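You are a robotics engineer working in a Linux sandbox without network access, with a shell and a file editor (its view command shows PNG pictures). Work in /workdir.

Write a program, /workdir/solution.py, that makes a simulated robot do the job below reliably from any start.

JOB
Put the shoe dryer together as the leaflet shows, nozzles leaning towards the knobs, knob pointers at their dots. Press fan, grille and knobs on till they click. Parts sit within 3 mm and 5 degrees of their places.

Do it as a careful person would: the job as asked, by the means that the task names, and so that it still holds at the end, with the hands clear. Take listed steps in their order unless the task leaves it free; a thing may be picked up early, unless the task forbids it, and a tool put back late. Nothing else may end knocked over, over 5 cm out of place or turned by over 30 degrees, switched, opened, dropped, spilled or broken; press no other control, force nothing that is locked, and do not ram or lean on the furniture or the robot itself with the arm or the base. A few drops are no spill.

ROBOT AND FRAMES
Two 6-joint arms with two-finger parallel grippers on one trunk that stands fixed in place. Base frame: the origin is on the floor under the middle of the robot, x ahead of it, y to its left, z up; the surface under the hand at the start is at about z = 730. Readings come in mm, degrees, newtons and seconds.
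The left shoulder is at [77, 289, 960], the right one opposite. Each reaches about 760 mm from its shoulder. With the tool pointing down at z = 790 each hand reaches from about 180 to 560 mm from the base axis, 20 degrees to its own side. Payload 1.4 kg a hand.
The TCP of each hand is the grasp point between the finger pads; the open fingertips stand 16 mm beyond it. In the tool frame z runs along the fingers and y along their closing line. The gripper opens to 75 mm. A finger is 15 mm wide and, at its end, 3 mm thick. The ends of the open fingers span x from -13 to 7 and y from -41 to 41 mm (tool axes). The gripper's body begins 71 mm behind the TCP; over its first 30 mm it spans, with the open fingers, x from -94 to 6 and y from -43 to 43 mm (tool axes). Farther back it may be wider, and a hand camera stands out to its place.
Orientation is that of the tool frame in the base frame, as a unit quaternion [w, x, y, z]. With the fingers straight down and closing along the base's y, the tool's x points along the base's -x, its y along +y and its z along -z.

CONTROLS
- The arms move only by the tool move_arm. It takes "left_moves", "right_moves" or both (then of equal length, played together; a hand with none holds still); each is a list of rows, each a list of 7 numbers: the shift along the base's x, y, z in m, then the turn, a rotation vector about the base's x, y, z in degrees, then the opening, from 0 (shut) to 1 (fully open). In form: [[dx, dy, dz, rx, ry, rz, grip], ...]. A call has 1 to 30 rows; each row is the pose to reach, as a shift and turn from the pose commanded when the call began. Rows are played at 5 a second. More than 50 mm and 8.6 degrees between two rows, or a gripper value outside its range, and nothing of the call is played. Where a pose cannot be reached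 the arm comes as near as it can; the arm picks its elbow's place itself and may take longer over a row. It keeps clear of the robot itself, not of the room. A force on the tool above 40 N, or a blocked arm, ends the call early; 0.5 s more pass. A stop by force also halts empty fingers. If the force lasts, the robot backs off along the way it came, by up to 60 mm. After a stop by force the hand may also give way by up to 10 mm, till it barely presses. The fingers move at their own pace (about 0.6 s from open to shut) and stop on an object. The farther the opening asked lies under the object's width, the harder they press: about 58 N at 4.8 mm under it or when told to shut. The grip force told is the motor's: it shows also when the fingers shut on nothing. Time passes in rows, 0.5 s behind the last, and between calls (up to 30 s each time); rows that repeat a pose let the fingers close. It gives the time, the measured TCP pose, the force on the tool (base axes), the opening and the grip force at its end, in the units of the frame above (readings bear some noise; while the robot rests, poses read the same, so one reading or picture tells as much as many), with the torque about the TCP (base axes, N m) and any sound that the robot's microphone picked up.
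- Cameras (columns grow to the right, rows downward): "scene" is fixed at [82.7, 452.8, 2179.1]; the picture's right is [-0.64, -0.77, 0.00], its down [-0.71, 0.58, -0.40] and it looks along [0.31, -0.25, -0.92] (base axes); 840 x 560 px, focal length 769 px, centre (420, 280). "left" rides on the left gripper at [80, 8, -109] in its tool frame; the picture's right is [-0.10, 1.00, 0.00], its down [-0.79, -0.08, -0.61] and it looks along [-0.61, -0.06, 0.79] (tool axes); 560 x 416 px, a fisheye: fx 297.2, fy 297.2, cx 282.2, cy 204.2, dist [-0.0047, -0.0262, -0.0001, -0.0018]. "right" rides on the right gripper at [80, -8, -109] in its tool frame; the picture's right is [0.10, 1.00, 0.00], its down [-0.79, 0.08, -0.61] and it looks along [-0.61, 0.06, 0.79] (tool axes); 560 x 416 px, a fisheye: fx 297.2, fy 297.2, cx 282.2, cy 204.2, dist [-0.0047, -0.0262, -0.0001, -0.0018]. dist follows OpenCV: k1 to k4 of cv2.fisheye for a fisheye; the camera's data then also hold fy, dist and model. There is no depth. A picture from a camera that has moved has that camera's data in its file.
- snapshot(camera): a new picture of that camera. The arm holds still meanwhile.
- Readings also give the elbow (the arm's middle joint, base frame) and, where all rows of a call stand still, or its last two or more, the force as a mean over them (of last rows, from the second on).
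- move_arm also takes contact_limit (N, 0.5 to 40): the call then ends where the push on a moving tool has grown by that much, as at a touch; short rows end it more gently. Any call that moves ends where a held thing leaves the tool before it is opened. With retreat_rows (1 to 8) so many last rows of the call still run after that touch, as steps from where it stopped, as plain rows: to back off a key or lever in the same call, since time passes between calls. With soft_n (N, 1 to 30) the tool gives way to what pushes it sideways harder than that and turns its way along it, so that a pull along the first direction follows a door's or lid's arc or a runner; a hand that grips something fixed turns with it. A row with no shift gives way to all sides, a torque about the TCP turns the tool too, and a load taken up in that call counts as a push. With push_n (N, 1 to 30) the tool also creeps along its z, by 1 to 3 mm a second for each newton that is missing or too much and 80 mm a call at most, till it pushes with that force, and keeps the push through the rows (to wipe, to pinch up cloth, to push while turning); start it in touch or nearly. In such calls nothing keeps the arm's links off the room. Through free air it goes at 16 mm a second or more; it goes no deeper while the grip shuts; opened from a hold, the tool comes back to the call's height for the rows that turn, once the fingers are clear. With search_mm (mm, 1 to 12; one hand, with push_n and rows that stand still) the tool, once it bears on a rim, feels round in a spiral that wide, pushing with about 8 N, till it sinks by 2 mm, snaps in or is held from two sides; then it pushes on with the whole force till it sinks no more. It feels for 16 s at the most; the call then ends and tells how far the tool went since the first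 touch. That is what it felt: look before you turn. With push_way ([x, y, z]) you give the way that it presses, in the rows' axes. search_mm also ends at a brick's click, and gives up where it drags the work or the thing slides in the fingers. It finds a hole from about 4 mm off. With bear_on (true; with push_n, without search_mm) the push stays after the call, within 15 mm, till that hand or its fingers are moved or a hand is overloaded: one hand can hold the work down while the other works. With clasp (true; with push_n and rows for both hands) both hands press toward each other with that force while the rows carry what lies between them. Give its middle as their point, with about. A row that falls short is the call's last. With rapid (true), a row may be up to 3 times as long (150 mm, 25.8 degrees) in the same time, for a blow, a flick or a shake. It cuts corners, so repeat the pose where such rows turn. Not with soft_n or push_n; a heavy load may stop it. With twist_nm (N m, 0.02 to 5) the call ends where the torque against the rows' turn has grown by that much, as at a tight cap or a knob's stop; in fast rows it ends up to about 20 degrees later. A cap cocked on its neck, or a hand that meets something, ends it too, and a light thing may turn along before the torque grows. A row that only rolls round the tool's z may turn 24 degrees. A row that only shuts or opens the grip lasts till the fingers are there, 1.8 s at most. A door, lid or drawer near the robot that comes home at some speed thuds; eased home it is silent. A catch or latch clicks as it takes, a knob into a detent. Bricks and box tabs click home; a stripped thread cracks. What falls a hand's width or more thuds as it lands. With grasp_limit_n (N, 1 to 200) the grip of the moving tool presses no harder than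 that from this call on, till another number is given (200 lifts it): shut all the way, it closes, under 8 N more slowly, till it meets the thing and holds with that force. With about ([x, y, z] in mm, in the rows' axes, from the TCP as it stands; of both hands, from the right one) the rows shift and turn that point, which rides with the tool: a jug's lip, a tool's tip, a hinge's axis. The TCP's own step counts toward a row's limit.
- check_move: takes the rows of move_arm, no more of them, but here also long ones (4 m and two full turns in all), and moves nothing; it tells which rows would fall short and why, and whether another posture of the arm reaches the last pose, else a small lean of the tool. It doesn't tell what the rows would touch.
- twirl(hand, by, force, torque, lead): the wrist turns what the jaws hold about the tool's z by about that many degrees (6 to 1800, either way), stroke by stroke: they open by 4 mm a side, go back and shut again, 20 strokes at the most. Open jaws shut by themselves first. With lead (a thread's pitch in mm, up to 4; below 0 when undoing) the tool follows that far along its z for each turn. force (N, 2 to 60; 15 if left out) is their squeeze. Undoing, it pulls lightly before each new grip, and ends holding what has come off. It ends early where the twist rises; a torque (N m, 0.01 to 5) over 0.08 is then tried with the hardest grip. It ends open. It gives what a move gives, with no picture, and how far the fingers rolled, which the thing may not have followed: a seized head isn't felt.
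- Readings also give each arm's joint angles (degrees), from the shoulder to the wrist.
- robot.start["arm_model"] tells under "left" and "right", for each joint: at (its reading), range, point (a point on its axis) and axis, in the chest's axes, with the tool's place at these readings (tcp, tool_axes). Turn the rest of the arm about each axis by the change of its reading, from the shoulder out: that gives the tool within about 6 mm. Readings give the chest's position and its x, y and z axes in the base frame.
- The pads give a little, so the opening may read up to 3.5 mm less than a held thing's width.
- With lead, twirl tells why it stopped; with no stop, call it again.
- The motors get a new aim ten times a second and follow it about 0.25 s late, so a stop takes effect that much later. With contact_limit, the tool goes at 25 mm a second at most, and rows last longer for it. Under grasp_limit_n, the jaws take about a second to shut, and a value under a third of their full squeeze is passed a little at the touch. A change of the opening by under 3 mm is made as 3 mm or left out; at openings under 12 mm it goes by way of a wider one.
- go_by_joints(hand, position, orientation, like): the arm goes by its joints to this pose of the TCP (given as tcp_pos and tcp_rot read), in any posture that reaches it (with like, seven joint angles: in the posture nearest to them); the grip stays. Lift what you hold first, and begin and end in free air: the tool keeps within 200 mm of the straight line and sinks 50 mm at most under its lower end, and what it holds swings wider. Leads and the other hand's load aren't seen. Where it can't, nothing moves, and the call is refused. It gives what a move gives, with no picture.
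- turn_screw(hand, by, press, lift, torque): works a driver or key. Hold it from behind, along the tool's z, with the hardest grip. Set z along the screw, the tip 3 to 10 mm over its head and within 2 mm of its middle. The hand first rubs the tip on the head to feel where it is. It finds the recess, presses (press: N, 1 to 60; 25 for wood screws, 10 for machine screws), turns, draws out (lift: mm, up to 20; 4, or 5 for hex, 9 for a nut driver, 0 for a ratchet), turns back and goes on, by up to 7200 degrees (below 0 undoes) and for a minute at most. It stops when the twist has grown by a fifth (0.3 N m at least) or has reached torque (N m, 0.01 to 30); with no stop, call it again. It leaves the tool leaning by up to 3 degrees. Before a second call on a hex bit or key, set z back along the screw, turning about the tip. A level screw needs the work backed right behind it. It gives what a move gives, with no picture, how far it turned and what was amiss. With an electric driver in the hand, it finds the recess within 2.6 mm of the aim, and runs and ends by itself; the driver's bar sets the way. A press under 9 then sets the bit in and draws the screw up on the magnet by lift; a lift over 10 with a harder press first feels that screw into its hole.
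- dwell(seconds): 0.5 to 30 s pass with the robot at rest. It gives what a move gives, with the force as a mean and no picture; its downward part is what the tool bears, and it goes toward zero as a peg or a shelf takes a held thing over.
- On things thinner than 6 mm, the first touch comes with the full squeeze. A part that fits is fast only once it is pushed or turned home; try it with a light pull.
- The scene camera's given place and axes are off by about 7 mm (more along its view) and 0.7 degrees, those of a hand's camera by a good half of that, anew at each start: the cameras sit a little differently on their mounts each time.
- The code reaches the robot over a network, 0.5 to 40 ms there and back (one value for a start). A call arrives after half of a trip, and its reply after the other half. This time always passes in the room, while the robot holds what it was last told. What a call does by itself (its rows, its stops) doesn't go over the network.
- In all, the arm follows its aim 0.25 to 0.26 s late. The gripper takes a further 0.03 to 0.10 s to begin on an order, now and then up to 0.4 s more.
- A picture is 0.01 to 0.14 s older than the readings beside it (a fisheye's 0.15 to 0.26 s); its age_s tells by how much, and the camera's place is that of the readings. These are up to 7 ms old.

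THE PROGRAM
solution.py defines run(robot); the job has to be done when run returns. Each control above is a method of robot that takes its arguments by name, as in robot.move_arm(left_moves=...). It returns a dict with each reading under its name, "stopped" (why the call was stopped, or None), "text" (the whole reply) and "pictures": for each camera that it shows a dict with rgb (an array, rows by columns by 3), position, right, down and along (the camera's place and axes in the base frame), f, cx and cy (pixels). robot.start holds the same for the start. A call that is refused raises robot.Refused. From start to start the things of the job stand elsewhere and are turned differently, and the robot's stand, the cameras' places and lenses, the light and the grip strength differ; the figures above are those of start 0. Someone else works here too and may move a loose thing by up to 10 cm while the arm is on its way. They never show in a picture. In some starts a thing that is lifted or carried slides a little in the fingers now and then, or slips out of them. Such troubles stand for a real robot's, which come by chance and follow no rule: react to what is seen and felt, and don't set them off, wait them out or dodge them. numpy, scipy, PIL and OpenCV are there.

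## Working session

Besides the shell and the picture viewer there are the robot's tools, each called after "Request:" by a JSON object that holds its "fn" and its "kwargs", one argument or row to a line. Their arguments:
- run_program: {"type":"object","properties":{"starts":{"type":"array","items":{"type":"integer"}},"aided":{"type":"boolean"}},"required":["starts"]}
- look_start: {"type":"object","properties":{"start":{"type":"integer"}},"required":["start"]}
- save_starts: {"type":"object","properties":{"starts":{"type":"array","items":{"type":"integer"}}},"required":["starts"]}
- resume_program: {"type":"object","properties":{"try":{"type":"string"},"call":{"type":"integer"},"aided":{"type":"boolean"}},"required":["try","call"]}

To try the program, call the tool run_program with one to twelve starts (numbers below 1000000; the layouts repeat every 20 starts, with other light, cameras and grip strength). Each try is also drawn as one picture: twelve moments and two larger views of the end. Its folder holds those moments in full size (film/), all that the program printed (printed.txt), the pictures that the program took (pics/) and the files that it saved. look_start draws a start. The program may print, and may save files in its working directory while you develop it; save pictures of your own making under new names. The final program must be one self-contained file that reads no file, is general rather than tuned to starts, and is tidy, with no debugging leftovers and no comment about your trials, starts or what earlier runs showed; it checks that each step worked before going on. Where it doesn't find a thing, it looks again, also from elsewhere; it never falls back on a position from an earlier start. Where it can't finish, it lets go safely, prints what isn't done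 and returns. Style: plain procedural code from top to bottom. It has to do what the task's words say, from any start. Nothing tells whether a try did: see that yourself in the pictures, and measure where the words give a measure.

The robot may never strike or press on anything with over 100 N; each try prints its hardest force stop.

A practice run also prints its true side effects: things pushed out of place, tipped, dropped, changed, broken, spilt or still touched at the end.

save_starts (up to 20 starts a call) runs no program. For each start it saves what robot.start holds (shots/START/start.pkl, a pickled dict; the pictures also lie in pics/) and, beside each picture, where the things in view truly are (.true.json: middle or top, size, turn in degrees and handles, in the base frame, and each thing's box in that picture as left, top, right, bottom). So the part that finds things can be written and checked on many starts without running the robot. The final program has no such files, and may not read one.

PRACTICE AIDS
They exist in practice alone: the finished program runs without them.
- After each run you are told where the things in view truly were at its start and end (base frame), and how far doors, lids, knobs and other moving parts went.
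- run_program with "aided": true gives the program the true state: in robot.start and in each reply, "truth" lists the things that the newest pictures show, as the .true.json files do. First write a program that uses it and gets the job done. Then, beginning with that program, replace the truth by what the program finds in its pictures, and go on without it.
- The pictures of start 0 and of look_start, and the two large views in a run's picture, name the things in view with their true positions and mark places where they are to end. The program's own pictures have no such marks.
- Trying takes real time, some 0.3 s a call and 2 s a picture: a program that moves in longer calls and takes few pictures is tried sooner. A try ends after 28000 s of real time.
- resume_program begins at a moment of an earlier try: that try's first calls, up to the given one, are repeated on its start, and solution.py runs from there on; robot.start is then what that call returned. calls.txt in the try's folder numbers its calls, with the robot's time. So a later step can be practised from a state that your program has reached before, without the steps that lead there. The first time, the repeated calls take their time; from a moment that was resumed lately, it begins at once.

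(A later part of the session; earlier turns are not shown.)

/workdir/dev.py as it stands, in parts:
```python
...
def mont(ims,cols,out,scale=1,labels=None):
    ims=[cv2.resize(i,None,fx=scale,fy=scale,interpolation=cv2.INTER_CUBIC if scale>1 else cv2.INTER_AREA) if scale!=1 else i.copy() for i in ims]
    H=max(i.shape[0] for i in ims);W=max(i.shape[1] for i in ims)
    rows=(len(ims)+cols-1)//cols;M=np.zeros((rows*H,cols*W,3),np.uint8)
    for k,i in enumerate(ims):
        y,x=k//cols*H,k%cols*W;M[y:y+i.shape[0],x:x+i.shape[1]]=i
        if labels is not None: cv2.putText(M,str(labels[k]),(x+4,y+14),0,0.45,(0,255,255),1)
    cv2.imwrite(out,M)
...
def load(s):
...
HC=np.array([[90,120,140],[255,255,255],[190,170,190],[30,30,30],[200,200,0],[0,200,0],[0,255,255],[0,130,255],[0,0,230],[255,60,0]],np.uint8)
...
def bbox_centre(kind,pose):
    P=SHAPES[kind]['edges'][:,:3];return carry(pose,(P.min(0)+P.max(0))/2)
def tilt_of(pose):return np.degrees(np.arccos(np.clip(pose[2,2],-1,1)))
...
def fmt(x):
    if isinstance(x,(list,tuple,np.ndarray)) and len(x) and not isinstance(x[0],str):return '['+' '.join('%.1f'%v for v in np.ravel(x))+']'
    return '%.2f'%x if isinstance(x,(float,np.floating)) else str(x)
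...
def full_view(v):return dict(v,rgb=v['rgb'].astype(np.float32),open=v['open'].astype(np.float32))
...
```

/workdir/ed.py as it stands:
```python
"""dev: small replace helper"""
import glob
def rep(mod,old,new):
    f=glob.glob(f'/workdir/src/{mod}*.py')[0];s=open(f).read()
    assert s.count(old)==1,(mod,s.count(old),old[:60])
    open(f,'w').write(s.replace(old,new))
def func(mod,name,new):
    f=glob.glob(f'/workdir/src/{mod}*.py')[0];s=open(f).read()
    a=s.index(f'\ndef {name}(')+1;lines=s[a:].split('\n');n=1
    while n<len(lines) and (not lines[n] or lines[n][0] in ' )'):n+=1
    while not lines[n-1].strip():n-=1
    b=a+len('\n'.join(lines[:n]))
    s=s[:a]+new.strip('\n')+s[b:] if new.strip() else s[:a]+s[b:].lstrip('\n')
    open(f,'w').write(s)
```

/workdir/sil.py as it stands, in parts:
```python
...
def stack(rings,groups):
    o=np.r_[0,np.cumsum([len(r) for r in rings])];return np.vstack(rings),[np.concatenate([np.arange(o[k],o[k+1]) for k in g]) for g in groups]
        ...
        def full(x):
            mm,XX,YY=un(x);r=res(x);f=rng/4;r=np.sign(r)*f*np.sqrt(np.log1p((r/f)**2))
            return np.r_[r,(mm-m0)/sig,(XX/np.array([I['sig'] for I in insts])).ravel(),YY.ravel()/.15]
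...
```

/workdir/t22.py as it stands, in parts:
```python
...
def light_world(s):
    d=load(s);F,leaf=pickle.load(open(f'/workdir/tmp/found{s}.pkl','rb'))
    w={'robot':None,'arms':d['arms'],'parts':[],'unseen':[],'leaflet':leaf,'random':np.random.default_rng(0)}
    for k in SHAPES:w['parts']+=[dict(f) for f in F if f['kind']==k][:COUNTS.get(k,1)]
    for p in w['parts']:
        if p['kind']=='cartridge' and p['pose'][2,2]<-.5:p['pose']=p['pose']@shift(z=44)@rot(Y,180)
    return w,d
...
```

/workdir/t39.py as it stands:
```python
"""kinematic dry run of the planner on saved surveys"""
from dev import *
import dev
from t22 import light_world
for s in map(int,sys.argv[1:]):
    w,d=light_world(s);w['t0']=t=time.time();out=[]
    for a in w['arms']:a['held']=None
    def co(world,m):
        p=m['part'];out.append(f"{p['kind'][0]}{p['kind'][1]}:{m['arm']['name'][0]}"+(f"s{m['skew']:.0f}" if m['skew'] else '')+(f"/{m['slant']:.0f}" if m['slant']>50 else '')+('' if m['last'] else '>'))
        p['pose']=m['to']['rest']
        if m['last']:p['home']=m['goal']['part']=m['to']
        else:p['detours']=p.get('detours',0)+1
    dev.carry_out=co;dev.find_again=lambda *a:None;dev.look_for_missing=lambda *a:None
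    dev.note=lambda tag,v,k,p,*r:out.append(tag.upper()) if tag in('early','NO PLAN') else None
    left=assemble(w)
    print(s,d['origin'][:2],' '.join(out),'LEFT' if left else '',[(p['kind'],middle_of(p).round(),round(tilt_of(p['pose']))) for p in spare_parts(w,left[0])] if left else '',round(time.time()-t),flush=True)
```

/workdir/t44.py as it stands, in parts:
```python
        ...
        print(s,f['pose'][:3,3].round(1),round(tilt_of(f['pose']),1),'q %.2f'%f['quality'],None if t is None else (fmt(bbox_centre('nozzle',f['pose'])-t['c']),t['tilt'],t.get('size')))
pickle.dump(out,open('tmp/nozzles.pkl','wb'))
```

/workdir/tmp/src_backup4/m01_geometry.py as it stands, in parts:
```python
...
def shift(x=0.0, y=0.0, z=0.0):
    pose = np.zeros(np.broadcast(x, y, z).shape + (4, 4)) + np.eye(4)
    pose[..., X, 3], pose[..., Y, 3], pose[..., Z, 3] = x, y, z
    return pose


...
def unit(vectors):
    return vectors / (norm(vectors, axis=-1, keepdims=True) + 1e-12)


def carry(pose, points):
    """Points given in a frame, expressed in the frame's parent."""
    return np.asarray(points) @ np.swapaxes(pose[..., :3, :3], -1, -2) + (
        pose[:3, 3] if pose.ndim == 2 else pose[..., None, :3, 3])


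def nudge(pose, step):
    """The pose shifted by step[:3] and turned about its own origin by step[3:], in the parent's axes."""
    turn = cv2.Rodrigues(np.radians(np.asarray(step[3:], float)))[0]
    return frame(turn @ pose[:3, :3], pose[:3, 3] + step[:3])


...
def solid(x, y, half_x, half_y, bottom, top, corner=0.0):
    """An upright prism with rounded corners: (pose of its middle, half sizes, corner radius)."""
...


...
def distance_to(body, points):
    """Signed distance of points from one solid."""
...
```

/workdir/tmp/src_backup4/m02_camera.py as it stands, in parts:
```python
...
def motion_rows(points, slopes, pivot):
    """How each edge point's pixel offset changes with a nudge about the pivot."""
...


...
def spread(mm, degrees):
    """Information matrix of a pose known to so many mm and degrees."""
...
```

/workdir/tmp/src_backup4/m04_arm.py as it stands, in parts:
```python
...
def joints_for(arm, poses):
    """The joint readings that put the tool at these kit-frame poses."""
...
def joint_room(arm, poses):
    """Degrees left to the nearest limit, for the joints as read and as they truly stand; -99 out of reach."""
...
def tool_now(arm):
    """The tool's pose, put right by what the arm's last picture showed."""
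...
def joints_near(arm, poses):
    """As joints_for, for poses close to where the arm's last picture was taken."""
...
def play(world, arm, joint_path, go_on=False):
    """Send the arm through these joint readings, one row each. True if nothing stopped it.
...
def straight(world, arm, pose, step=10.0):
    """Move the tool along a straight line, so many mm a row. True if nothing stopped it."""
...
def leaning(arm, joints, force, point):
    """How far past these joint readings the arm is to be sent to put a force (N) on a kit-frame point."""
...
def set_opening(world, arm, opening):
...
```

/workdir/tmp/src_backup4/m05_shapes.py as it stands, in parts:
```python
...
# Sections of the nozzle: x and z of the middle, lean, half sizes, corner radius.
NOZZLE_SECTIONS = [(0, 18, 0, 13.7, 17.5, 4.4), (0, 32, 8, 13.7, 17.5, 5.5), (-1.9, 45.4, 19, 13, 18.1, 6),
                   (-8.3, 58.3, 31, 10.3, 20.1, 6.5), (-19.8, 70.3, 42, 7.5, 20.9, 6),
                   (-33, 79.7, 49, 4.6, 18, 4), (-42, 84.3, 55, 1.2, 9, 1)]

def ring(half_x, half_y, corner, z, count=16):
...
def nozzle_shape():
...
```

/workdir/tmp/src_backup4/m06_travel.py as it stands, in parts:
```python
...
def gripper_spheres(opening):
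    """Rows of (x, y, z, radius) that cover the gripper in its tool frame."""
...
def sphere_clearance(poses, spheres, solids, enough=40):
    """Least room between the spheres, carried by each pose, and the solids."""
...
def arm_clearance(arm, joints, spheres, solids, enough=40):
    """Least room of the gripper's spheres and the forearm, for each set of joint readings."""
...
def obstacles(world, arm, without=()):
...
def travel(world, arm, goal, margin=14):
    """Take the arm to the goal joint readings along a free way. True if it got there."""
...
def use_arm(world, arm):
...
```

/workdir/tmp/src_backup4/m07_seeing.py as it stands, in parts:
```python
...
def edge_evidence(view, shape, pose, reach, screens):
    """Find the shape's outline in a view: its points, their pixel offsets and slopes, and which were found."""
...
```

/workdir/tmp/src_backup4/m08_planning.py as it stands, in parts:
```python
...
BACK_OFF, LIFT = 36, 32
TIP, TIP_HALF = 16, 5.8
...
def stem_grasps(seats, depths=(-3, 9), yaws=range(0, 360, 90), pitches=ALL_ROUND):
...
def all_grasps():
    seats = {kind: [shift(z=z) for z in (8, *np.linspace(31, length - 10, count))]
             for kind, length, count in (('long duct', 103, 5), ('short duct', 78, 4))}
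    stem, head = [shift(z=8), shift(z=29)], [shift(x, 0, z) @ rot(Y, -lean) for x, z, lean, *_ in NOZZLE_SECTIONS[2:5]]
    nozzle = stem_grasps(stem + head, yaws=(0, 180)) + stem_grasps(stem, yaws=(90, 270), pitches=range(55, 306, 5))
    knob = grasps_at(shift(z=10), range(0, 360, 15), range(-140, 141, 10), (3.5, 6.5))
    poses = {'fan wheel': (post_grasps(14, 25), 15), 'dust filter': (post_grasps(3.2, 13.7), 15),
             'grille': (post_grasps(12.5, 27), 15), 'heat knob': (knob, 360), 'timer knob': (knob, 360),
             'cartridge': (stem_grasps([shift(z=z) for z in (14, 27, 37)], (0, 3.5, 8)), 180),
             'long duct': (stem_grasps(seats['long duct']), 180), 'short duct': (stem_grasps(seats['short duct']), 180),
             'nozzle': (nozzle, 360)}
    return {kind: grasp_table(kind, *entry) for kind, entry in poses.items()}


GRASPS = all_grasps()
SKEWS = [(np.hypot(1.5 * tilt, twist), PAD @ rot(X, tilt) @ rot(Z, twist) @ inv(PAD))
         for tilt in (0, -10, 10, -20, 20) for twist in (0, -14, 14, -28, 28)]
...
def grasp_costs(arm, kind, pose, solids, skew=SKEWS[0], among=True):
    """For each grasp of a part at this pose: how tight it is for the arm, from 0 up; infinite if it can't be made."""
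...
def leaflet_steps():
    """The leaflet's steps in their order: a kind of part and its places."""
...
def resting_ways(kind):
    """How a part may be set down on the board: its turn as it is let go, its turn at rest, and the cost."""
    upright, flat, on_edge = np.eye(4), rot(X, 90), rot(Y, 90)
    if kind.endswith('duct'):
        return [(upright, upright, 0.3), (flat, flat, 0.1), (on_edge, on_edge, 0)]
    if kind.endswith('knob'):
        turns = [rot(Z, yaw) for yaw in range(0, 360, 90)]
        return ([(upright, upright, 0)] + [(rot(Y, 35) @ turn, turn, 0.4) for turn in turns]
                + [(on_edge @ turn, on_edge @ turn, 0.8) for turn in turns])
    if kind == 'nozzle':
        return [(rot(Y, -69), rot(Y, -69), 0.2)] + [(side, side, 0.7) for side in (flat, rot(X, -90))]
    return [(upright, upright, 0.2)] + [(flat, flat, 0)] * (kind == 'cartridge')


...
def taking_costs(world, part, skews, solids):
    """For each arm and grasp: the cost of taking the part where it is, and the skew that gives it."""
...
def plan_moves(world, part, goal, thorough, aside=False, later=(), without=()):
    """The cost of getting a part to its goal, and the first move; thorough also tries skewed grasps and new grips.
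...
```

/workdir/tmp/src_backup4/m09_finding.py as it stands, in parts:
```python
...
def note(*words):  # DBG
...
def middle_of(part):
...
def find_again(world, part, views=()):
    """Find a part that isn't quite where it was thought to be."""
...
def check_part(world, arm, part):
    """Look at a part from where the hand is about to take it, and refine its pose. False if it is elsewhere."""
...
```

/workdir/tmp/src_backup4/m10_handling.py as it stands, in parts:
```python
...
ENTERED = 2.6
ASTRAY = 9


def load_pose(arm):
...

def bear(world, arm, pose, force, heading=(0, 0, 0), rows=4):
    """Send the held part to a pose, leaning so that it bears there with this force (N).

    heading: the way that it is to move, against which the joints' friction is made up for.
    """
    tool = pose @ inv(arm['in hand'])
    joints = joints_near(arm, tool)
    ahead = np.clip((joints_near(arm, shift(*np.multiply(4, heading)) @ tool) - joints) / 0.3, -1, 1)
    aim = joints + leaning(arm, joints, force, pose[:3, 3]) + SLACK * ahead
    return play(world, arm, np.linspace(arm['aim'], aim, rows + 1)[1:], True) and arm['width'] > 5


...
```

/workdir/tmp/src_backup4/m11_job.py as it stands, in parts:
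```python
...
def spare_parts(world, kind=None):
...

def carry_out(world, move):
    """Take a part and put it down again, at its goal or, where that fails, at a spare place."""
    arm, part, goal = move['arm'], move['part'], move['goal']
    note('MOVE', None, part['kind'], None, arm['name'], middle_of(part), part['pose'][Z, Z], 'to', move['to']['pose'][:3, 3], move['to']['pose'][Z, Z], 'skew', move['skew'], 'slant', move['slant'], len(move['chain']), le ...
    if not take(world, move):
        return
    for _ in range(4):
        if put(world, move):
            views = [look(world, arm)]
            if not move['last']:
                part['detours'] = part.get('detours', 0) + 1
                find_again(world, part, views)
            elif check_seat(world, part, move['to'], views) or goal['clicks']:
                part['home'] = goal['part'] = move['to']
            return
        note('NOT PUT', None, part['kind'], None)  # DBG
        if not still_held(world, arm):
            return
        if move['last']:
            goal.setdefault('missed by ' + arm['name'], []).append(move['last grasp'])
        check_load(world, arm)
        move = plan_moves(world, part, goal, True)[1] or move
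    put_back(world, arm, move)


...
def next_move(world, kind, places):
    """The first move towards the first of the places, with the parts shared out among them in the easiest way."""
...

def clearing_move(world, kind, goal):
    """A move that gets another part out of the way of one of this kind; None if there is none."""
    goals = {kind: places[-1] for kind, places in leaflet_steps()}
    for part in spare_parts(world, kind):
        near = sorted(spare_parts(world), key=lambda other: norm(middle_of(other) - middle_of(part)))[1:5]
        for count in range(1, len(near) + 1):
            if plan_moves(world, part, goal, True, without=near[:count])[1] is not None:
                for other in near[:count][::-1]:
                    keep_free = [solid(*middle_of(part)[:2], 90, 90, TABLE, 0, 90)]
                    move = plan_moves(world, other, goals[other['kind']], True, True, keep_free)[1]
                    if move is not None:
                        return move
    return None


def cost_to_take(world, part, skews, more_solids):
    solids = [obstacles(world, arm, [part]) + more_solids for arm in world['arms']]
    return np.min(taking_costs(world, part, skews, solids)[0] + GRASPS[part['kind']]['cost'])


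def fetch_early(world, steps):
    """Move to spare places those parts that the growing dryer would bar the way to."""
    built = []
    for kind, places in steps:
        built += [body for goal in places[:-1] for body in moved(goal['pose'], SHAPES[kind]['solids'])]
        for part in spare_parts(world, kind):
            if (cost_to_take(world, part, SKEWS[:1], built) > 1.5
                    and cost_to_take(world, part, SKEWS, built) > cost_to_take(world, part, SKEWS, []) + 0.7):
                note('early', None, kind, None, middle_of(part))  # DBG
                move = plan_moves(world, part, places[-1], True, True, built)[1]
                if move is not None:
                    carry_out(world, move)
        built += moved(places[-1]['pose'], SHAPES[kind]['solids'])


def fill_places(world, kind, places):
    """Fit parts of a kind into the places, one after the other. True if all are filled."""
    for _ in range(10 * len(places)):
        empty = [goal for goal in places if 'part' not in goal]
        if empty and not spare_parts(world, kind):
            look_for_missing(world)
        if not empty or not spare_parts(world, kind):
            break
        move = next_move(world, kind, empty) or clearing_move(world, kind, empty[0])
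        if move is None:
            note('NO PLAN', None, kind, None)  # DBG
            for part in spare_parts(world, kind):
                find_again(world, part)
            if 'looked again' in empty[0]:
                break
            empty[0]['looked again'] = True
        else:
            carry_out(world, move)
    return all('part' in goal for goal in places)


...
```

```bash
cd /workdir; cat > t45.py <<'E'
"""joint refit of the nozzle sections"""
from dev import *
import dev
D=[x for x in pickle.load(open('tmp/nozzles.pkl','rb')) if x[4] is not None and (x[4]['tilt'] in(0,70,87))][::2]
T=pickle.load(open('runs/021_start26/tiles.pkl','rb'))
for i in (88,95,102,107,91,98,105,110):
    if T[i][1]=='nozzle':D.append((-1,T[i][2],[T[i][3]],[],None))
S0=np.array(NOZZLE_SECTIONS,float);free=np.ones(S0.shape,bool);free[0,:3]=0;free[:,2]=0;free[1:-1,1]=0
def rings_of(S):
    R=[ring(*s) for s in SPIGOT_SECTIONS]
    return np.array(R+[carry(shift(x,0,z)@rot(Y,-l),ring(a,b,min(max(c,.5),a),0)) for x,z,l,a,b,c in S])
def rays(v,pix):
    m=(pix-v['centre'])/v['focal'];r=norm(m,axis=1);th=r.copy();k=v['dist']
    for _ in range(8):th=r/(1+th**2*(k[0]+th**2*(k[1]+th**2*(k[2]+th**2*k[3]))))
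    return np.column_stack([m/r[:,None]*np.sin(th)[:,None],np.cos(th)])@v['pose'][:3,:3].T
S=S0.copy();poses=[x[1].copy() for x in D]
for it in range(7):
    dev.NOZZLE_SECTIONS=[tuple(list(s[:5])+[min(max(s[5],.5),s[3])]) for s in S];sh=nozzle_shape();R=rings_of(S)
    dR=[]
    for idx in np.argwhere(free):
        S2=S.copy();S2[tuple(idx)]+=.01;dR.append((rings_of(S2)-R)/.01)
    dR=np.array(dR);n=len(dR)
    # dense parametrised skin
    ts=np.linspace(0,len(R)-1,(len(R)-1)*8+1);k=np.minimum(ts.astype(int),len(R)-2);f=(ts-k)[:,None,None]
    def dense(Q):
        A=Q[...,k,:,:]*(1-f)+Q[...,k+1,:,:]*f;return np.concatenate([A*(1-u)+np.roll(A,-1,-2)*u for u in(0,.25,.5,.75)],-2).reshape(Q.shape[:-3]+(-1,3))
    P=dense(R);dP=dense(dR)
    from scipy.spatial import cKDTree;tree=cKDTree(P)
    H=np.zeros((n,n));g=np.zeros(n);keep=[];res=[];fits=[]
    for j,(s,_,V,scr,t) in enumerate(D):
        pose=poses[j];ev=[edge_evidence(full_view(v),sh,pose,2.5 if it<3 else 1.8,scr) for v in V]
        pts,off,sl,ok,tel=(np.concatenate(c) for c in zip(*ev));pts,off,sl=pts[ok],off[ok],sl[ok]
        A=motion_rows(pts,sl,pose[:3,3]);near=tree.query(carry(inv(pose),pts))[1]
        B=np.einsum('kni,ni->nk',dP[:,near]@pose[:3,:3].T,sl)
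        w=1/(1+(off/.6)**2)/.36/6;res+=list(off);fits.append(np.exp(-.5*(off/.6)**2).sum()/(tel.sum()+20))
        pr=spread(20,20);ps=np.zeros(6)
        if t is not None and t['tilt']==0:
            z=min((TABLE,BOARD,HOLDER_TOP-SPIGOT),key=lambda z:abs(z-pose[2,3]));pr=spread((20,20,.3),(.15,.15,20));ps[2]=z-pose[2,3];ps[3:]=np.degrees(np.cross(pose[:3,2],UP))
        Haa=(A.T*w)@A+pr;Hab=(A.T*w)@B;ga=(A.T*w)@off+pr@ps
        H+=(B.T*w)@B-Hab.T@inv(Haa)@Hab;g+=(B.T*w)@off-Hab.T@inv(Haa)@ga;keep.append((Haa,Hab,ga))
    d=np.linalg.solve(H+np.eye(n)/.7**2,g+(S0-S)[free]/.7**2*.3);S[free]+=d
    for j,(Haa,Hab,ga) in enumerate(keep):poses[j]=nudge(poses[j],np.linalg.solve(Haa,ga-Hab@d))
    print(it,len(res),np.median(np.abs(res)).round(3),np.mean(fits[:-8]).round(3),np.round(fits[-8:],2),flush=True)
print(S.round(1).tolist());P=rings_of(S).reshape(-1,3);print(P.min(0),P.max(0))
E=[(bbox_centre('nozzle',p)-x[4]['c']).tolist()+[tilt_of(p)-x[4]['tilt']] for p,x in zip(poses,D) if x[4] is not None];print(np.mean(E,0),np.std(E,0))
E
timeout 570 python3 t45.py
```

```text
0 15058 0.36 0.613 [0.37 0.47 0.39 0.42 0.23 0.48 0.33 0.35]
1 15236 0.334 0.625 [0.41 0.5  0.39 0.41 0.27 0.5  0.34 0.43]
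2 15174 0.331 0.625 [0.42 0.48 0.42 0.42 0.29 0.51 0.35 0.41]
3 14866 0.312 0.63 [0.42 0.5  0.41 0.5  0.31 0.5  0.42 0.41]
4 14811 0.31 0.631 [0.43 0.49 0.42 0.51 0.33 0.5  0.43 0.42]
5 14816 0.31 0.632 [0.43 0.51 0.42 0.53 0.37 0.51 0.43 0.42]
6 14797 0.309 0.632 [0.43 0.52 0.43 0.53 0.39 0.5  0.44 0.41]
[[0.0, 18.0, 0.0, 13.8, 17.8, 6.5], [0.3, 32.0, 8.0, 13.6, 17.4, 5.3], [-1.6, 45.4, 19.0, 13.0, 18.1, 6.8], [-7.6, 58.3, 31.0, 11.0, 19.9, 8.0], [-18.2, 70.3, 42.0, 8.8, 20.9, 8.8], [-31.6, 79.7, 49.0, 4.8, 18.5, 4.5], [-41.3, 85.7, 55.0, 1.0, 8.4, 1.1]]
[-41.85 -20.92   0.  ] [13.81 20.92 86.49]
[ 0.18 -0.1  -0.05 -0.05] [0.78 0.86 0.32 0.35]
```

```bash
cd /workdir; rm tmp/nozzles.pkl; python3 - <<'E'
from ed import *
rep('m05',"""[(0, 18, 0, 13.7, 17.5, 4.4), (0, 32, 8, 13.7, 17.5, 5.5), (-1.9, 45.4, 19, 13, 18.1, 6),
                   (-8.3, 58.3, 31, 10.3, 20.1, 6.5), (-19.8, 70.3, 42, 7.5, 20.9, 6),
                   (-33, 79.7, 49, 4.6, 18, 4), (-42, 84.3, 55, 1.2, 9, 1)]""","""[(0, 18, 0, 13.8, 17.8, 6), (0.3, 32, 8, 13.6, 17.4, 5.5), (-1.6, 45.4, 19, 13, 18.1, 6.8),
                   (-7.6, 58.3, 31, 11, 19.8, 8), (-18.2, 70.3, 42, 8.8, 20.6, 8.5),
                   (-31.6, 79.7, 49, 4.8, 18.4, 4.5), (-41.3, 85.6, 55, 1.1, 8.6, 1)]""")
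rep('m08',"""    nozzle = stem_grasps(stem + head, yaws=(0, 180)) + stem_grasps(stem, yaws=(90, 270), pitches=range(55, 306, 5))
""","""    nozzle = (stem_grasps(head) + stem_grasps(stem, yaws=(0, 180))
              + stem_grasps(stem, yaws=(90, 270), pitches=range(55, 306, 5)))
""")
E
python3 - <<'E'
from dev import *
t=GRASPS['nozzle'];ac=np.abs(t['poses'][:,1,1])<.5
print(len(ac),ac.sum());print(np.unique(np.column_stack([t['poses'][ac][:,2,3]//15*15,t['width'][ac]//2*2]),axis=0,return_counts=True))
E
(timeout 280 python3 t39.py 3 10 > tmp/a.txt &  timeout 280 python3 t39.py 14 5 6 > tmp/b.txt; wait); cat tmp/a.txt tmp/b.txt
```

```text
1656 461
(array([[-15.,  20.],
       [  0.,  20.],
       [  0.,  26.],
       [ 15.,  26.],
       [ 30.,  26.],
       [ 45.,  22.],
       [ 45.,  26.],
       [ 60.,  18.],
       [ 60.,  20.],
       [ 60.,  22.],
       [ 75.,  18.]]), array([ 54,  46,  77, 111,  25,   8,  14,  65,  18,   7,  36]))
3 [499.  -9.] fa:r du:r gr:l ca:l ca:l he:l ti:r/100> ti:r> ti:r lo:l/85> lo:l/55 lo:ls14/130> lo:r/55 lo:l lo:ls14/95> lo:l/55 sh:l sh:l/65 no:rs41/83> no:l/61 no:rs33/72> no:rs41 no:l/61 no:rs30   70
10 [449.  41.] fa:l du:r gr:l ca:l ca:l he:l ti:l lo:l lo:l/120> lo:r/55 lo:l lo:l/85 sh:ls15/125> sh:r/65 sh:r/55 no:rs33/72 no:r no:rs41/55> no:r NO PLAN NO PLAN LEFT [(np.str_('nozzle'), array([  16., -171.,  -39.]), 68)] 36
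14 [499.  41.] fa:l du:r gr:l ca:l ca:r he:l ti:l lo:l lo:l/115> lo:r/55 lo:l lo:l/70 sh:l sh:ls33/115> sh:r/55 no:l/72 no:rs30> no:rs41/55> no:r no:r/56 NO PLAN NO PLAN LEFT [('nozzle', array([ 146., -144.,  -22.]), 1)] 37
5 [399.  41.] fa:l du:r gr:l ca:l ca:l he:r ti:r lo:l lo:l/90> lo:r/55 lo:l lo:l sh:l sh:l no:r/95> no:l> no:r/53> no:l no:r no:l/65 no:r   39
6 [499.  -9.] fa:r du:r gr:r ca:l ca:l he:l ti:r lo:l lo:ls15/75> lo:r lo:l lo:l sh:ls15 sh:ls15/60 no:r/53 no:r no:r no:r   33
```

```bash
cd /workdir; cat > t46.py <<'E'
from t41 import *
SK=[(np.hypot(1.5*tilt,twist),PAD@rot(X,tilt)@rot(Z,twist)@inv(PAD),tilt,twist) for tilt in (0,-10,10,-20,20,-30,30,-40,40) for twist in (0,-14,14,-28,28,-42,42)]
for s,k,at in ((0,'long',(203,66)),(0,'long',(215,118)),(4,'heat',(-218,83)),(12,'short',(189,98)),(12,'short',(207,225)),(4,'long',(210,29)),(10,'noz',(16,-171)),(14,'noz',(146,-144))):
    w,d=light_world(s)
    for a in w['arms']:a['held']=None
    p=min([p for p in w['parts'] if p['kind'].startswith(k)],key=lambda p:norm(middle_of(p)[:2]-at));print(s,d['origin'],p['kind'],middle_of(p),'axis',p['pose'][:3,2],'y',p['pose'][:3,1])
    for arm in w['arms']:
      for nm,wo in (('all',[p]),('alone',[q for q in w['parts']])):
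        solids=obstacles(w,arm,wo);R=[]
        for sk in SK:
            c=grasp_costs(arm,p['kind'],p['pose'],solids,sk[:2])
            if np.isfinite(c).any():R.append(f"{sk[2]}/{sk[3]}:{np.isfinite(c).sum()}({c.min()-sk[0]/25:.1f})")
        if R:print('  ',arm['name'],nm,' '.join(R[:9]))
E
timeout 570 python3 t46.py
```

```text
0 [499.  -9. 799.] long duct [202.97  66.   -56.63] axis [ 0.89 -0.46 -0.  ] y [-0.46 -0.89 -0.04]
   left alone 10/14:1(0.7) 20/-14:1(1.3)
0 [499.  -9. 799.] long duct [215.19 118.38 -50.66] axis [1.   0.04 0.02] y [ 0.02  0.05 -1.  ]
   left all 20/-42:1(0.8) 30/0:2(0.9) 30/14:2(0.4) 30/28:1(0.9)
   left alone 20/14:2(1.2) 20/28:2(0.5) 20/-42:1(0.8) 30/0:2(0.9) 30/14:2(0.4) 30/28:1(0.9)
4 [449.  41. 799.] heat knob [-217.98   83.05  -56.87] axis [-0.99  0.09  0.06] y [-0.02 -0.68  0.73]
   left all 0/-28:1(1.8) 0/-42:1(1.3) -10/-42:1(0.6) 20/-28:1(0.9) -30/-42:2(1.3)
   left alone 0/0:3(0.8) 0/-14:2(0.9) 0/14:2(0.9) 0/-28:1(1.0) 0/28:1(1.0) 0/-42:1(1.3) 0/42:1(1.5) -10/0:3(0.5) -10/-14:3(0.7)
   right alone 0/0:1(0.8) 0/14:2(0.9) 0/28:1(0.7) 0/42:1(1.5) -10/0:2(0.5) -10/-14:1(0.9) -10/14:2(0.9) -10/28:2(0.8) -10/42:1(1.7)
12 [549. -59. 799.] short duct [188.9   97.74 -55.63] axis [ 0.97 -0.24  0.01] y [-0.24 -0.97 -0.02]
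12 [549. -59. 799.] short duct [206.76 225.25 -56.2 ] axis [ 0.73 -0.69  0.01] y [-0.69 -0.73 -0.02]
4 [449.  41. 799.] long duct [209.87  28.71 -51.6 ] axis [1.   0.05 0.  ] y [ 0.   -0.01 -1.  ]
   left all 0/-28:1(0.9) 0/-42:3(0.4) 10/-14:1(0.8) 10/-28:3(0.3) 10/-42:8(0.2) 20/0:1(1.0) 20/-14:1(0.4) 20/-28:5(0.0) 20/-42:7(0.2)
   left alone 0/-28:1(0.9) 0/-42:3(0.4) 10/-14:1(0.8) 10/-28:3(0.3) 10/-42:8(0.2) 20/0:1(1.0) 20/-14:1(0.4) 20/-28:5(0.0) 20/-42:7(0.2)
   right all -20/42:1(0.9)
   right alone -20/42:1(0.9)
10 [449.  41. 799.] nozzle [  16.27 -171.01  -39.25] axis [ 0.93 -0.02  0.37] y [-0.02 -1.   -0.  ]
14 [499.  41. 799.] nozzle [ 145.52 -143.56  -21.81] axis [-0.01 -0.02  1.  ] y [ 0.97 -0.25  0.  ]
   left all -30/0:1(1.0) -30/-14:1(0.6) -30/14:2(0.7) -30/-28:1(0.8) -40/14:2(0.5)
   left alone -30/0:1(0.6) -30/-14:1(0.4) -30/14:2(0.7) -30/-28:1(0.8) -40/14:2(0.5)
   right all 0/0:1(1.3) 0/28:1(0.8) 0/42:1(0.7) -10/-14:7(0.4) -10/-28:3(0.3) -10/-42:12(0.4) 10/0:9(0.1) 10/-14:6(0.1) 10/14:15(0.0)
   right alone 0/0:2(0.4) 0/-14:8(0.2) 0/-28:29(0.0) 0/28:1(0.8) 0/-42:31(0.0) 0/42:1(0.7) -10/-14:24(0.3) -10/-28:15(0.0) -10/-42:19(0.2)
```

```bash
cd /workdir; cat > t47.py <<'E'
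from t41 import *
w,d=light_world(12)
for a in w['arms']:a['held']=None
p=min([p for p in w['parts'] if p['kind'].startswith('short')],key=lambda p:norm(middle_of(p)[:2]-(189,98)))
arm=w['arms'][0];solids=obstacles(w,arm,w['parts']);m=middle_of(p);print([ (b[0][:3,3].round()) for b in w['leaflet']])
for yaw in (14,-10,-30,-55):
    print('axis yaw',yaw-14)
    for x in (150,168,190):
        row=[]
        for y in range(100,461,40):
            pose=shift(x,y)@rot(Z,yaw)@shift(-m[0],-m[1])@p['pose'];r='  . '
            if sphere_clearance(pose[None],SHAPES['short duct']['spheres'],[GROUND[1]])[0]<0:r='  # '
            else:
              for sk in sorted(SKEWS,key=lambda s:s[0]):
                c=grasp_costs(arm,p['kind'],pose,solids,sk)
                if np.isfinite(c).any():r='%3.0f '%sk[0];break
            row.append(r)
        print(x,''.join(row))
E
timeout 570 python3 t47.py
```

```text
[array([313., 189.,  62.]), array([386., 178.,  32.])]
axis yaw 0
150   #   #   #   #   #   #   #   #   0   0 
168   .   .  15   0   0   0   0   0   0   0 
190   .   .   .  32  14   0   0   0   0   0 
axis yaw -24
150   #   #   #   #   #   #   #   #   0   0 
168   .   .   0   0   0   0   0   0   0   0 
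190   .   .   .  21  14  14   0   0   0   0 
axis yaw -44
150   #   #   #   #   #   #   #   #   0  15 
168   .   .  21  21  15   0   0  14  14  15 
190   .   .  30  30  14   0  14  15  15  21 
axis yaw -69
150   #   #   #   #   #   #   #  30  30   . 
168   .   .   .   .  30  30  30  30   .   . 
190   .   .   .   .  30  30   .   .   .   . 
```

Request:
{"fn": "look_start", "kwargs": {
  "start": 12
}}

```text
time: 0.0
left_tcp_pos: [270.5, 444.8, 978.9]
left_tcp_rot: [-0.003, 0.002, 1.0, 0.004]
left_ft_force: [0.5, 0.2, 0.3]
left_torque: [0.0, 0.03, -0.01]
left_gripper_width: 75.0
left_finger_force: 0.1
left_joint angles: [-29.3, 4.6, 0.0, 100.2, 75.4, 90.6, -29.5]
left_elbow: [96.1, 319.7, 1223.1]
right_tcp_pos: [294.8, -157.1, 1013.8]
right_tcp_rot: [0.001, 0.0, 1.0, 0.005]
right_ft_force: [0.2, -0.2, 0.8]
right_torque: [-0.02, 0.0, -0.01]
right_gripper_width: 75.0
right_finger_force: 0.1
right_joint angles: [26.9, 9.1, 0.0, 87.0, 83.6, 89.5, 26.9]
right_elbow: [114.9, -272.1, 1220.9]
chest position: [0.1, -0.1, 959.9]
chest axes: [[1.0, 0.0, 0.0], [0.0, 1.0, 0.0], [0.0, 0.0, 1.0]]
pictures: runs/024_start12/pics/000_scene.png, runs/024_start12/pics/000_right.png, runs/024_start12/pics/000_left.png
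```

View /workdir/runs/024_start12/pics/000_scene.png

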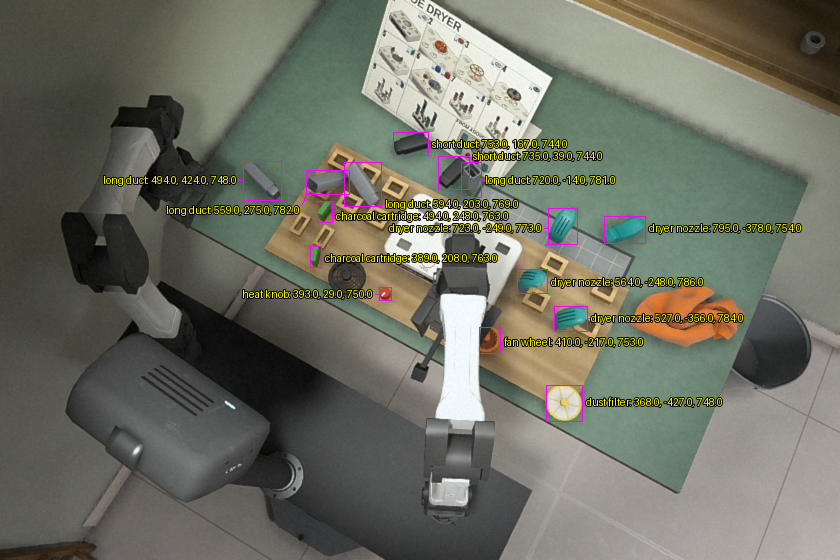

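```bash
cd /workdir; python3 - <<'E'
from ed import *
rep('m08',"""        return [(rot(Y, -69), rot(Y, -69), 0.2)] + [(side, side, 0.7) for side in (flat, rot(X, -90))]""",
"""        return [(turn, turn, cost) for turn, cost in ((rot(Y, -69), 0.2), (flat, 0.7), (rot(X, -90), 0.7), (upright, 1.5))]""")
s=open('src/m08_planning.py').read()
s+='''

def cost_to_take(world, part, pose, skews, more_solids):
    solids = [obstacles(world, arm, [part]) + more_solids for arm in world['arms']]
    return np.min(taking_costs(world, dict(part, pose=pose), skews, solids)[0] + GRASPS[part['kind']]['cost'])


def pressing_tools(part, random, count=3000):
    """Random tool poses with the tips of the shut fingers on top of the part."""
    points = carry(part['pose'], SHAPES[part['kind']]['skin'])
    top = points[points[:, Z] > points[:, Z].max() - 3]
    _, sizes, axes = np.linalg.svd(top - top.mean(0), full_matrices=False)
    tips = top.mean(0) + np.outer(random.uniform(-1, 1, count), axes[0] * sizes[0] / np.sqrt(len(top)))
    turns = (rot(Z, random.uniform(0, 360, count)) @ rot(Y, 180 - random.uniform(0, 62, count))
             @ rot(Z, random.uniform(0, 360, count)))
    tips[:, Z] = top[:, Z].max() + np.abs(turns[:, Z, :2]) @ [TIP_HALF, FINGER_OUTER[0]]
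    return shift(*tips.T) @ turns @ shift(z=-TIP)


def plan_slide(world, part, goal):
    """How to slide a part, with a fingertip on its top, to where it can be taken; None if there is no such way."""
    ends, solids = [], obstacles(world, world['arms'][0], [part])
    on_board = distance_to(GROUND[1], middle_of(part) * [1, 1, 0] + UP * BOARD) <= 0
    for step in np.vstack([length * rot(Z, np.arange(0, 360, 15))[:, :3, X] for length in (25, 50, 80, 115, 150)]):
        path = shift(*np.outer(np.linspace(0, 1, 16), step).T) @ part['pose']
        room = sphere_clearance(shift(z=2) @ path, SHAPES[part['kind']]['spheres'], solids)
        inside = np.all(np.abs((middle_of(part) + step)[:2] - BOARD_MIDDLE) < np.add(BOARD_HALF, -10 if on_board else (130, 60)))
        if room.min() > min(room[0], 1) - 1.5 and inside:
            ends.append((cost_to_take(world, part, path[-1], SKEWS[:1], []) + norm(step) / 200, step))
    for cost, step in sorted(ends, key=lambda end: end[0])[:10]:
        ways = []
        for arm in world['arms'] * int(cost < np.inf):
            tools = pressing_tools(part, world['random'])
            ease = 1 - 0.5 * norm(tools[:, :2, Z], axis=1)
            for offset in (*np.outer(np.linspace(0, 1, 7), step), LIFT * UP, step + LIFT * UP):
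                room = joint_room(arm, shift(*offset) @ tools)
                tools, ease = tools[room > 3], np.minimum(ease, room / 20)[room > 3]
                room = arm_clearance(arm, joints_for(arm, shift(*offset) @ tools), gripper_spheres(0), obstacles(world, arm, [part]))
                tools, ease = tools[room > 3], np.minimum(ease, room / 12)[room > 3]
            ways += [(ease.max(), arm, tools[ease.argmax()])] if len(tools) else []
        if ways and plan_moves(world, dict(part, pose=shift(*step) @ part['pose']), goal, True, without=[part])[1]:
            _, arm, tool = max(ways, key=lambda way: way[0])
            return {'part': part, 'arm': arm, 'tool': tool, 'step': step}
    return None
'''
open('src/m08_planning.py','w').write(s)
func('m11','cost_to_take','')
rep('m11',"""            if (cost_to_take(world, part, SKEWS[:1], built) > 1.5
                    and cost_to_take(world, part, SKEWS, built) > cost_to_take(world, part, SKEWS, []) + 0.7):""",
"""            if (cost_to_take(world, part, part['pose'], SKEWS[:1], built) > 1.5
                    and cost_to_take(world, part, part['pose'], SKEWS, built) > cost_to_take(world, part, part['pose'], SKEWS, []) + 0.7):""")
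rep('m10',"""ASTRAY = 9
""","""ASTRAY = 9
SLIDING_FORCE = 4
""")
rep('m10',"""def bear(world""",'''def slide(world, move):
    """Press a fingertip on a part and draw it along the ground."""
    arm, part, step = move['arm'], move['part'], move['step']
    note('SLIDE', None, part['kind'], None, arm['name'], middle_of(part), step, move['tool'][:3, Z], len(getattr(world['robot'], 'log', [])))  # DBG
    use_arm(world, arm)
    set_opening(world, arm, 0)
    before = middle_of(part)
    if not travel(world, arm, joints_for(arm, shift(z=LIFT) @ move['tool'])) or not check_part(world, arm, part):
        return
    tool = shift(*middle_of(part) - before) @ move['tool']
    if straight(world, arm, shift(z=4) @ tool, 6):
        shares = np.concatenate([np.zeros(5), np.linspace(0, 1, int(norm(step) / 4) + 2), np.ones(2)])
        tools = shift(*np.outer(shares, step).T) @ tool
        forces = SLIDING_FORCE * (np.outer(shares > 0, 0.5 * unit(step)) - np.outer(np.minimum(np.arange(len(shares)) / 4, 1), UP))
        path = [joints + leaning(arm, joints, force, at[:3, 3]) for joints, force, at in zip(joints_near(arm, tools), forces, tools)]
        if all(play(world, arm, path[first:first + 30], first > 0) for first in range(0, len(path), 30)):
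            part['pose'] = shift(*step) @ part['pose']
        note('slid', None, part['kind'], None, gap(tools[-1], tool_now(arm)), arm['force'])  # DBG
    straight(world, arm, shift(z=LIFT) @ tool_now(arm), 6)
    find_again(world, part)


def bear(world''')
func('m11','clearing_move','''
def clearing_move(world, kind, goal):
    """A move that gets another part out of the way of one of this kind; None if there is none."""
    goals = {kind: places[-1] for kind, places in leaflet_steps()}
    for part in spare_parts(world, kind):
        near = sorted(spare_parts(world), key=lambda other: norm(middle_of(other) - middle_of(part)))[1:4]
        near = [other for other in near if norm(middle_of(other) - middle_of(part)) < 160]
        keep_free = [solid(*middle_of(part)[:2], 130, 130, TABLE, 0, 130)]
        for without in [[other] for other in near] + [near] * (len(near) > 1):
            if plan_moves(world, part, goal, True, without=without)[1] is not None:
                for other in without:
                    move = plan_moves(world, other, goals[other['kind']], True, True, keep_free)[1]
                    if move is not None:
                        return move
    return None


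def sliding_move(world, kind, goal):
    moves = (plan_slide(world, part, goal) for part in spare_parts(world, kind))
    return next((move for move in moves if move is not None), None)
''')
rep('m11',"""        move = next_move(world, kind, empty) or clearing_move(world, kind, empty[0])
""","""        move = next_move(world, kind, empty) or sliding_move(world, kind, empty[0]) or clearing_move(world, kind, empty[0])
""")
rep('m11',"""        else:
            carry_out(world, move)
    return all(""","""        elif 'step' in move:
            slide(world, move)
        else:
            carry_out(world, move)
    return all(""")
s=open('t39.py').read()
s=s.replace("    dev.carry_out=co;","""    def sl(world,m):
        p=m['part'];out.append(f"SLIDE:{m['arm']['name'][0]}{fmt(m['step'][:2])}");p['pose']=shift(*m['step'])@p['pose']
    dev.slide=sl;dev.carry_out=co;""")
open('t39.py','w').write(s)
E
(timeout 560 python3 t39.py 12 10 4 > tmp/a.txt 2>&1 &  timeout 560 python3 t39.py 14 0 > tmp/b.txt 2>&1; wait); cat tmp/a.txt tmp/b.txt
```

```text
12 [549. -59.] EARLY lo:rs28/80> fa:r du:r gr:r ca:l/55 ca:l> ca:r he:r ti:r lo:r/70> lo:l lo:l/105> lo:r/55 lo:l LEFT [] 32
10 [449.  41.] fa:l du:r gr:l ca:l ca:l he:l ti:l lo:l lo:l/120> lo:r/55 lo:l lo:l/85 sh:ls15/125> sh:r/65 sh:r/55 no:r> no:r> no:l no:r no:l NO PLAN NO PLAN LEFT [(np.str_('nozzle'), array([  16., -171.,  -39.]), 68)] 40
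4 [449.  41.] fa:l du:r gr:l ca:l ca:l SLIDE:l[0.0 50.0] he:ls33/110> he:l/70> he:l ti:l lo:l lo:ls41/120> lo:r/55 lo:l lo:l/120> lo:l/85 sh:l sh:r no:r no:r no:r no:r   88
14 [499.  41.] fa:l du:r gr:l ca:l ca:r he:l ti:l lo:l lo:l/115> lo:r/55 lo:l lo:l/70 sh:l sh:ls33/115> sh:r/55 no:rs15> no:r/68> no:l/61 no:r> no:r no:l no:r   38
0 [499.  -9.] fa:r du:r gr:l ca:l ca:l> ca:r he:l ti:r lo:l lo:ls15/60 NO PLAN NO PLAN LEFT [(np.str_('long duct'), array([215., 118., -51.]), 89), (np.str_('long duct'), array([203.,  66., -57.]), 90)] 39
```

```bash
cd /workdir; cat > t48.py <<'E'
from t41 import *
for s,k,at in ((10,'noz',(16,-171)),(0,'long',(215,118)),(0,'long',(203,66)),(12,'short',(207,225))):
    w,d=light_world(s)
    for a in w['arms']:a['held']=None
    part=min([p for p in w['parts'] if p['kind'].startswith(k)],key=lambda p:norm(middle_of(p)[:2]-at))
    order=[k for k,_ in leaflet_steps()];w['parts']=[p for p in w['parts'] if p is part or order.index(p['kind'])>order.index(part['kind']) or (p['kind']==part['kind'] and middle_of(p)[0]>180)]
    print(s,part['kind'],middle_of(part),[(p['kind'][:2],middle_of(p)[:2].round().tolist()) for p in w['parts'] if 0<norm(middle_of(p)-middle_of(part))<200])
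    solids=obstacles(w,w['arms'][0],[part]);ends=[];n=0
    for step in np.vstack([length * rot(Z, np.arange(0, 360, 15))[:, :3, X] for length in (25, 50, 80, 115, 150)]):
        path = shift(*np.outer(np.linspace(0, 1, 16), step).T) @ part['pose']
        room = sphere_clearance(shift(z=2) @ path, SHAPES[part['kind']]['spheres'], solids)
        if room.min() > min(room[0], 1) - 1.5:
            n+=1;c=cost_to_take(w,part,path[-1],SKEWS[:1],[])
            if c<np.inf:ends.append((c,step))
    print('  room0',room[0],'free',n,[(round(c,1),fmt(st[:2])) for c,st in sorted(ends,key=lambda e:e[0])[:6]])
    for arm in w['arms']:
        T=pressing_tools(part,w['random']);r=joint_room(arm,T);T=T[r>3]
        c=arm_clearance(arm,joints_for(arm,T),gripper_spheres(0),obstacles(w,arm,[part])) if len(T) else np.zeros(0)
        print('  ',arm['name'],len(T),(c>3).sum())
E
timeout 570 python3 t48.py
```

```text
10 nozzle [  16.27 -171.01  -39.25] []
  room0 1.1570241285511251 free 2 []
   left 296 140
   right 1330 1052
0 long duct [215.19 118.38 -50.66] [('lo', [203.0, 66.0])]
  room0 0.9673009132630739 free 14 []
   left 67 18
   right 0 0
0 long duct [202.97  66.   -56.63] [('lo', [215.0, 118.0])]
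  room0 0.3257722038101747 free 45 []
   left 60 8
   right 6 1
12 short duct [206.76 225.25 -56.2 ] [('sh', [189.0, 98.0])]
  room0 -0.07949169521193333 free 29 [(np.float64(2.2), '[-40.0 69.3]'), (np.float64(2.4), '[-29.8 111.1]'), (np.float64(2.5), '[-20.7 77.3]')]
   left 31 11
   right 0 0
```

```bash
cd /workdir; cat > t49.py <<'E'
from t41 import *
def top(w,path,x0=-250,x1=420,y0=-520,y1=560,k=1.1):
    x,y=np.meshgrid(np.arange(x1,x0,-1/k),np.arange(y1,y0,-1/k),indexing='ij');im=np.full(x.shape+(3,),90,np.uint8)
    for z,g in ((-64,130),(-50,170),(-30,200),(-5,230),(40,255)):
        P=np.stack([x,y,0*x+z],-1)
        for b in [GROUND[1]]+FIXTURES+w['leaflet']+CLOTH:im[distance_to(b,P)<0]=g
    for p in w['parts']:
        S=carry(p['pose'],SHAPES[p['kind']]['skin'])
        for q in S[np.argsort(S[:,2])]:
            cv2.circle(im,(int((y1-q[1])*k),int((x1-q[0])*k)),1,tuple(float(c)*np.clip(.5+(q[2]+69)/120,0,1) for c in (HC[SHAPES[p['kind']]['hue']] if SHAPES[p['kind']]['hue']!=GREY else (200,80,200))),-1)
    if path:cv2.imwrite(path,im)
    return im
if __name__=='__main__':
    mont([top(light_world(int(s))[0],None,k=.6) for s in sys.argv[1:]],2,'tmp/v.png',labels=sys.argv[1:])
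E
python3 t49.py 0 10 12 4
```

```text
(no output)
```

View /workdir/tmp/v.png

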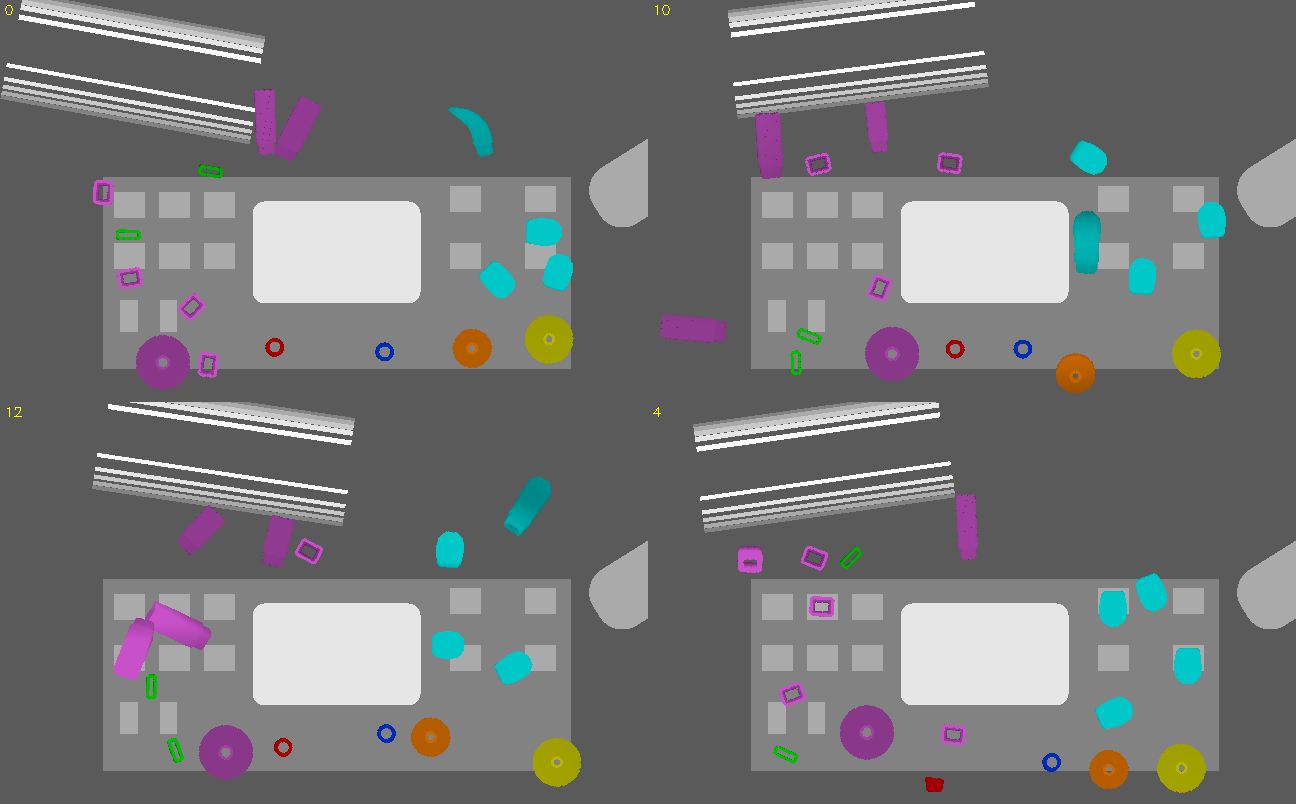

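```bash
cd /workdir; cat cal6.py | head -30; python3 - <<'E'
import pickle
p=pickle.load(open('/workdir/tmp/cal6.pkl','rb'));print(len(p),len(p[0]),p[0][24].keys(),type(p[1]))
E
```

```text
from ba2 import *
import sys
log,pics=pickle.load(open('runs/006_start5/log.pkl','rb'));_,m,_=pickle.load(open('tmp/ba2.pkl','rb'))
masks={h:gripmask([p for p in pics if p['tag']!='grip'],h) for h in SIDE}
P,N,pol=model(m);B=pose(np.eye(3),[400,45,800]);Cs={};good=[]
for i,p in enumerate(pics):
    if p['tag']=='cal':
        G=gray(p);C=coarse(p,G,inv(B)@campose(p),P,N,pol,masks[p['cam']]);Cs[i],n,k=fitcam(p,G,C,P,N,pol,masks[p['cam']],[8,5,3,2,1.5]);print(i,n,k)
        if n>130 and n>.7*k:good.append(i)
def tool(x,p,h=None):
    h=h or p['cam'];o=x[4:16] if h=='left' else x[16:28];a=joints(p['r'],h)
    return fk(h,a+o[:6])@inv(fk(h,a))@tcp(p['r'],h)
def pred(x,i):
    p=pics[i];h=p['cam'];o=x[4:16] if h=='left' else x[16:28]
    return inv(pose(rz(x[3]),x[:3]))@tool(x,p)@inv(tcp(p['r'],h))@campose(p)@delta(o[6:])
def res(x):
    out=[]
    for i in good:
        E=inv(pred(x,i))@Cs[i];out.append(np.r_[E[:3,3],np.degrees(Rot.from_matrix(E[:3,:3]).as_rotvec())*3])
    for o in(x[4:16],x[16:28]):out.append(o*np.r_[[.2]*6,[.3]*3,[3]*3])
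    return np.concatenate(out+[[(x[2]-800)*5,x[3]*10]])
x=np.zeros(28);x[:4]=[400,45,800,0]
for it in range(3):
    x=least_squares(res,x,loss='soft_l1').x;good=[]
    for i,p in enumerate(pics):
        if p['cam']=='scene':continue
        Cs[i]=pred(x,i)
        if p['tag'] in('grip','other'):continue
        C,n,k=fitcam(pics[i],gray(pics[i]),pred(x,i),P,N,pol,masks[p['cam']],[4,3,2,1.5,1.5])
        if n>100 and n>.7*k:good.append(i);Cs[i]=C
3 76 dict_keys(['position', 'right', 'down', 'along', 'f', 'cx', 'cy', 'fy', 'dist', 'model', 'age_s', 'rgb', 'cam', 'tag', 'r', 'truth', 'C', 'good', 'T', 'Cm']) <class 'numpy.ndarray'>
```

```bash
cd /workdir; cat > t50.py <<'E'
from dev import *
pics,K,masks=pickle.load(open('tmp/cal6.pkl','rb'));ims=[]
print(open('cal6.py').read().split('\n',30)[30][:900])
for i in range(24,30):
    p=pics[i];im=np.ascontiguousarray(p['rgb'][...,::-1]);ims.append(im);print(i,p['cam'],p['tag'],type(p['T']))
mont(ims,3,'tmp/v.png',scale=.85,labels=range(24,30))
E
python3 t50.py
```

```text
    print(len(good),x[:4],x[4:16],x[16:],sep='\n')
r=res(x)[:6*len(good)].reshape(-1,6);print(r.std(0),np.median(abs(r),0),good)
K=pose(rz(x[3]),x[:3])
for i in Cs:
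    p=pics[i];p['C']=K@Cs[i];p['good']=i in good;p['T']={h:tool(x,p,h) for h in SIDE};p['Cm']=K@pred(x,i)
    if i in(1,12):print(inv(p['T'][p['cam']])@p['Cm'])
pickle.dump((pics,K,masks),open('tmp/cal6.pkl','wb'))

24 left other <class 'dict'>
25 left other <class 'dict'>
26 left other <class 'dict'>
27 left other <class 'dict'>
28 left other <class 'dict'>
29 left other <class 'dict'>
```

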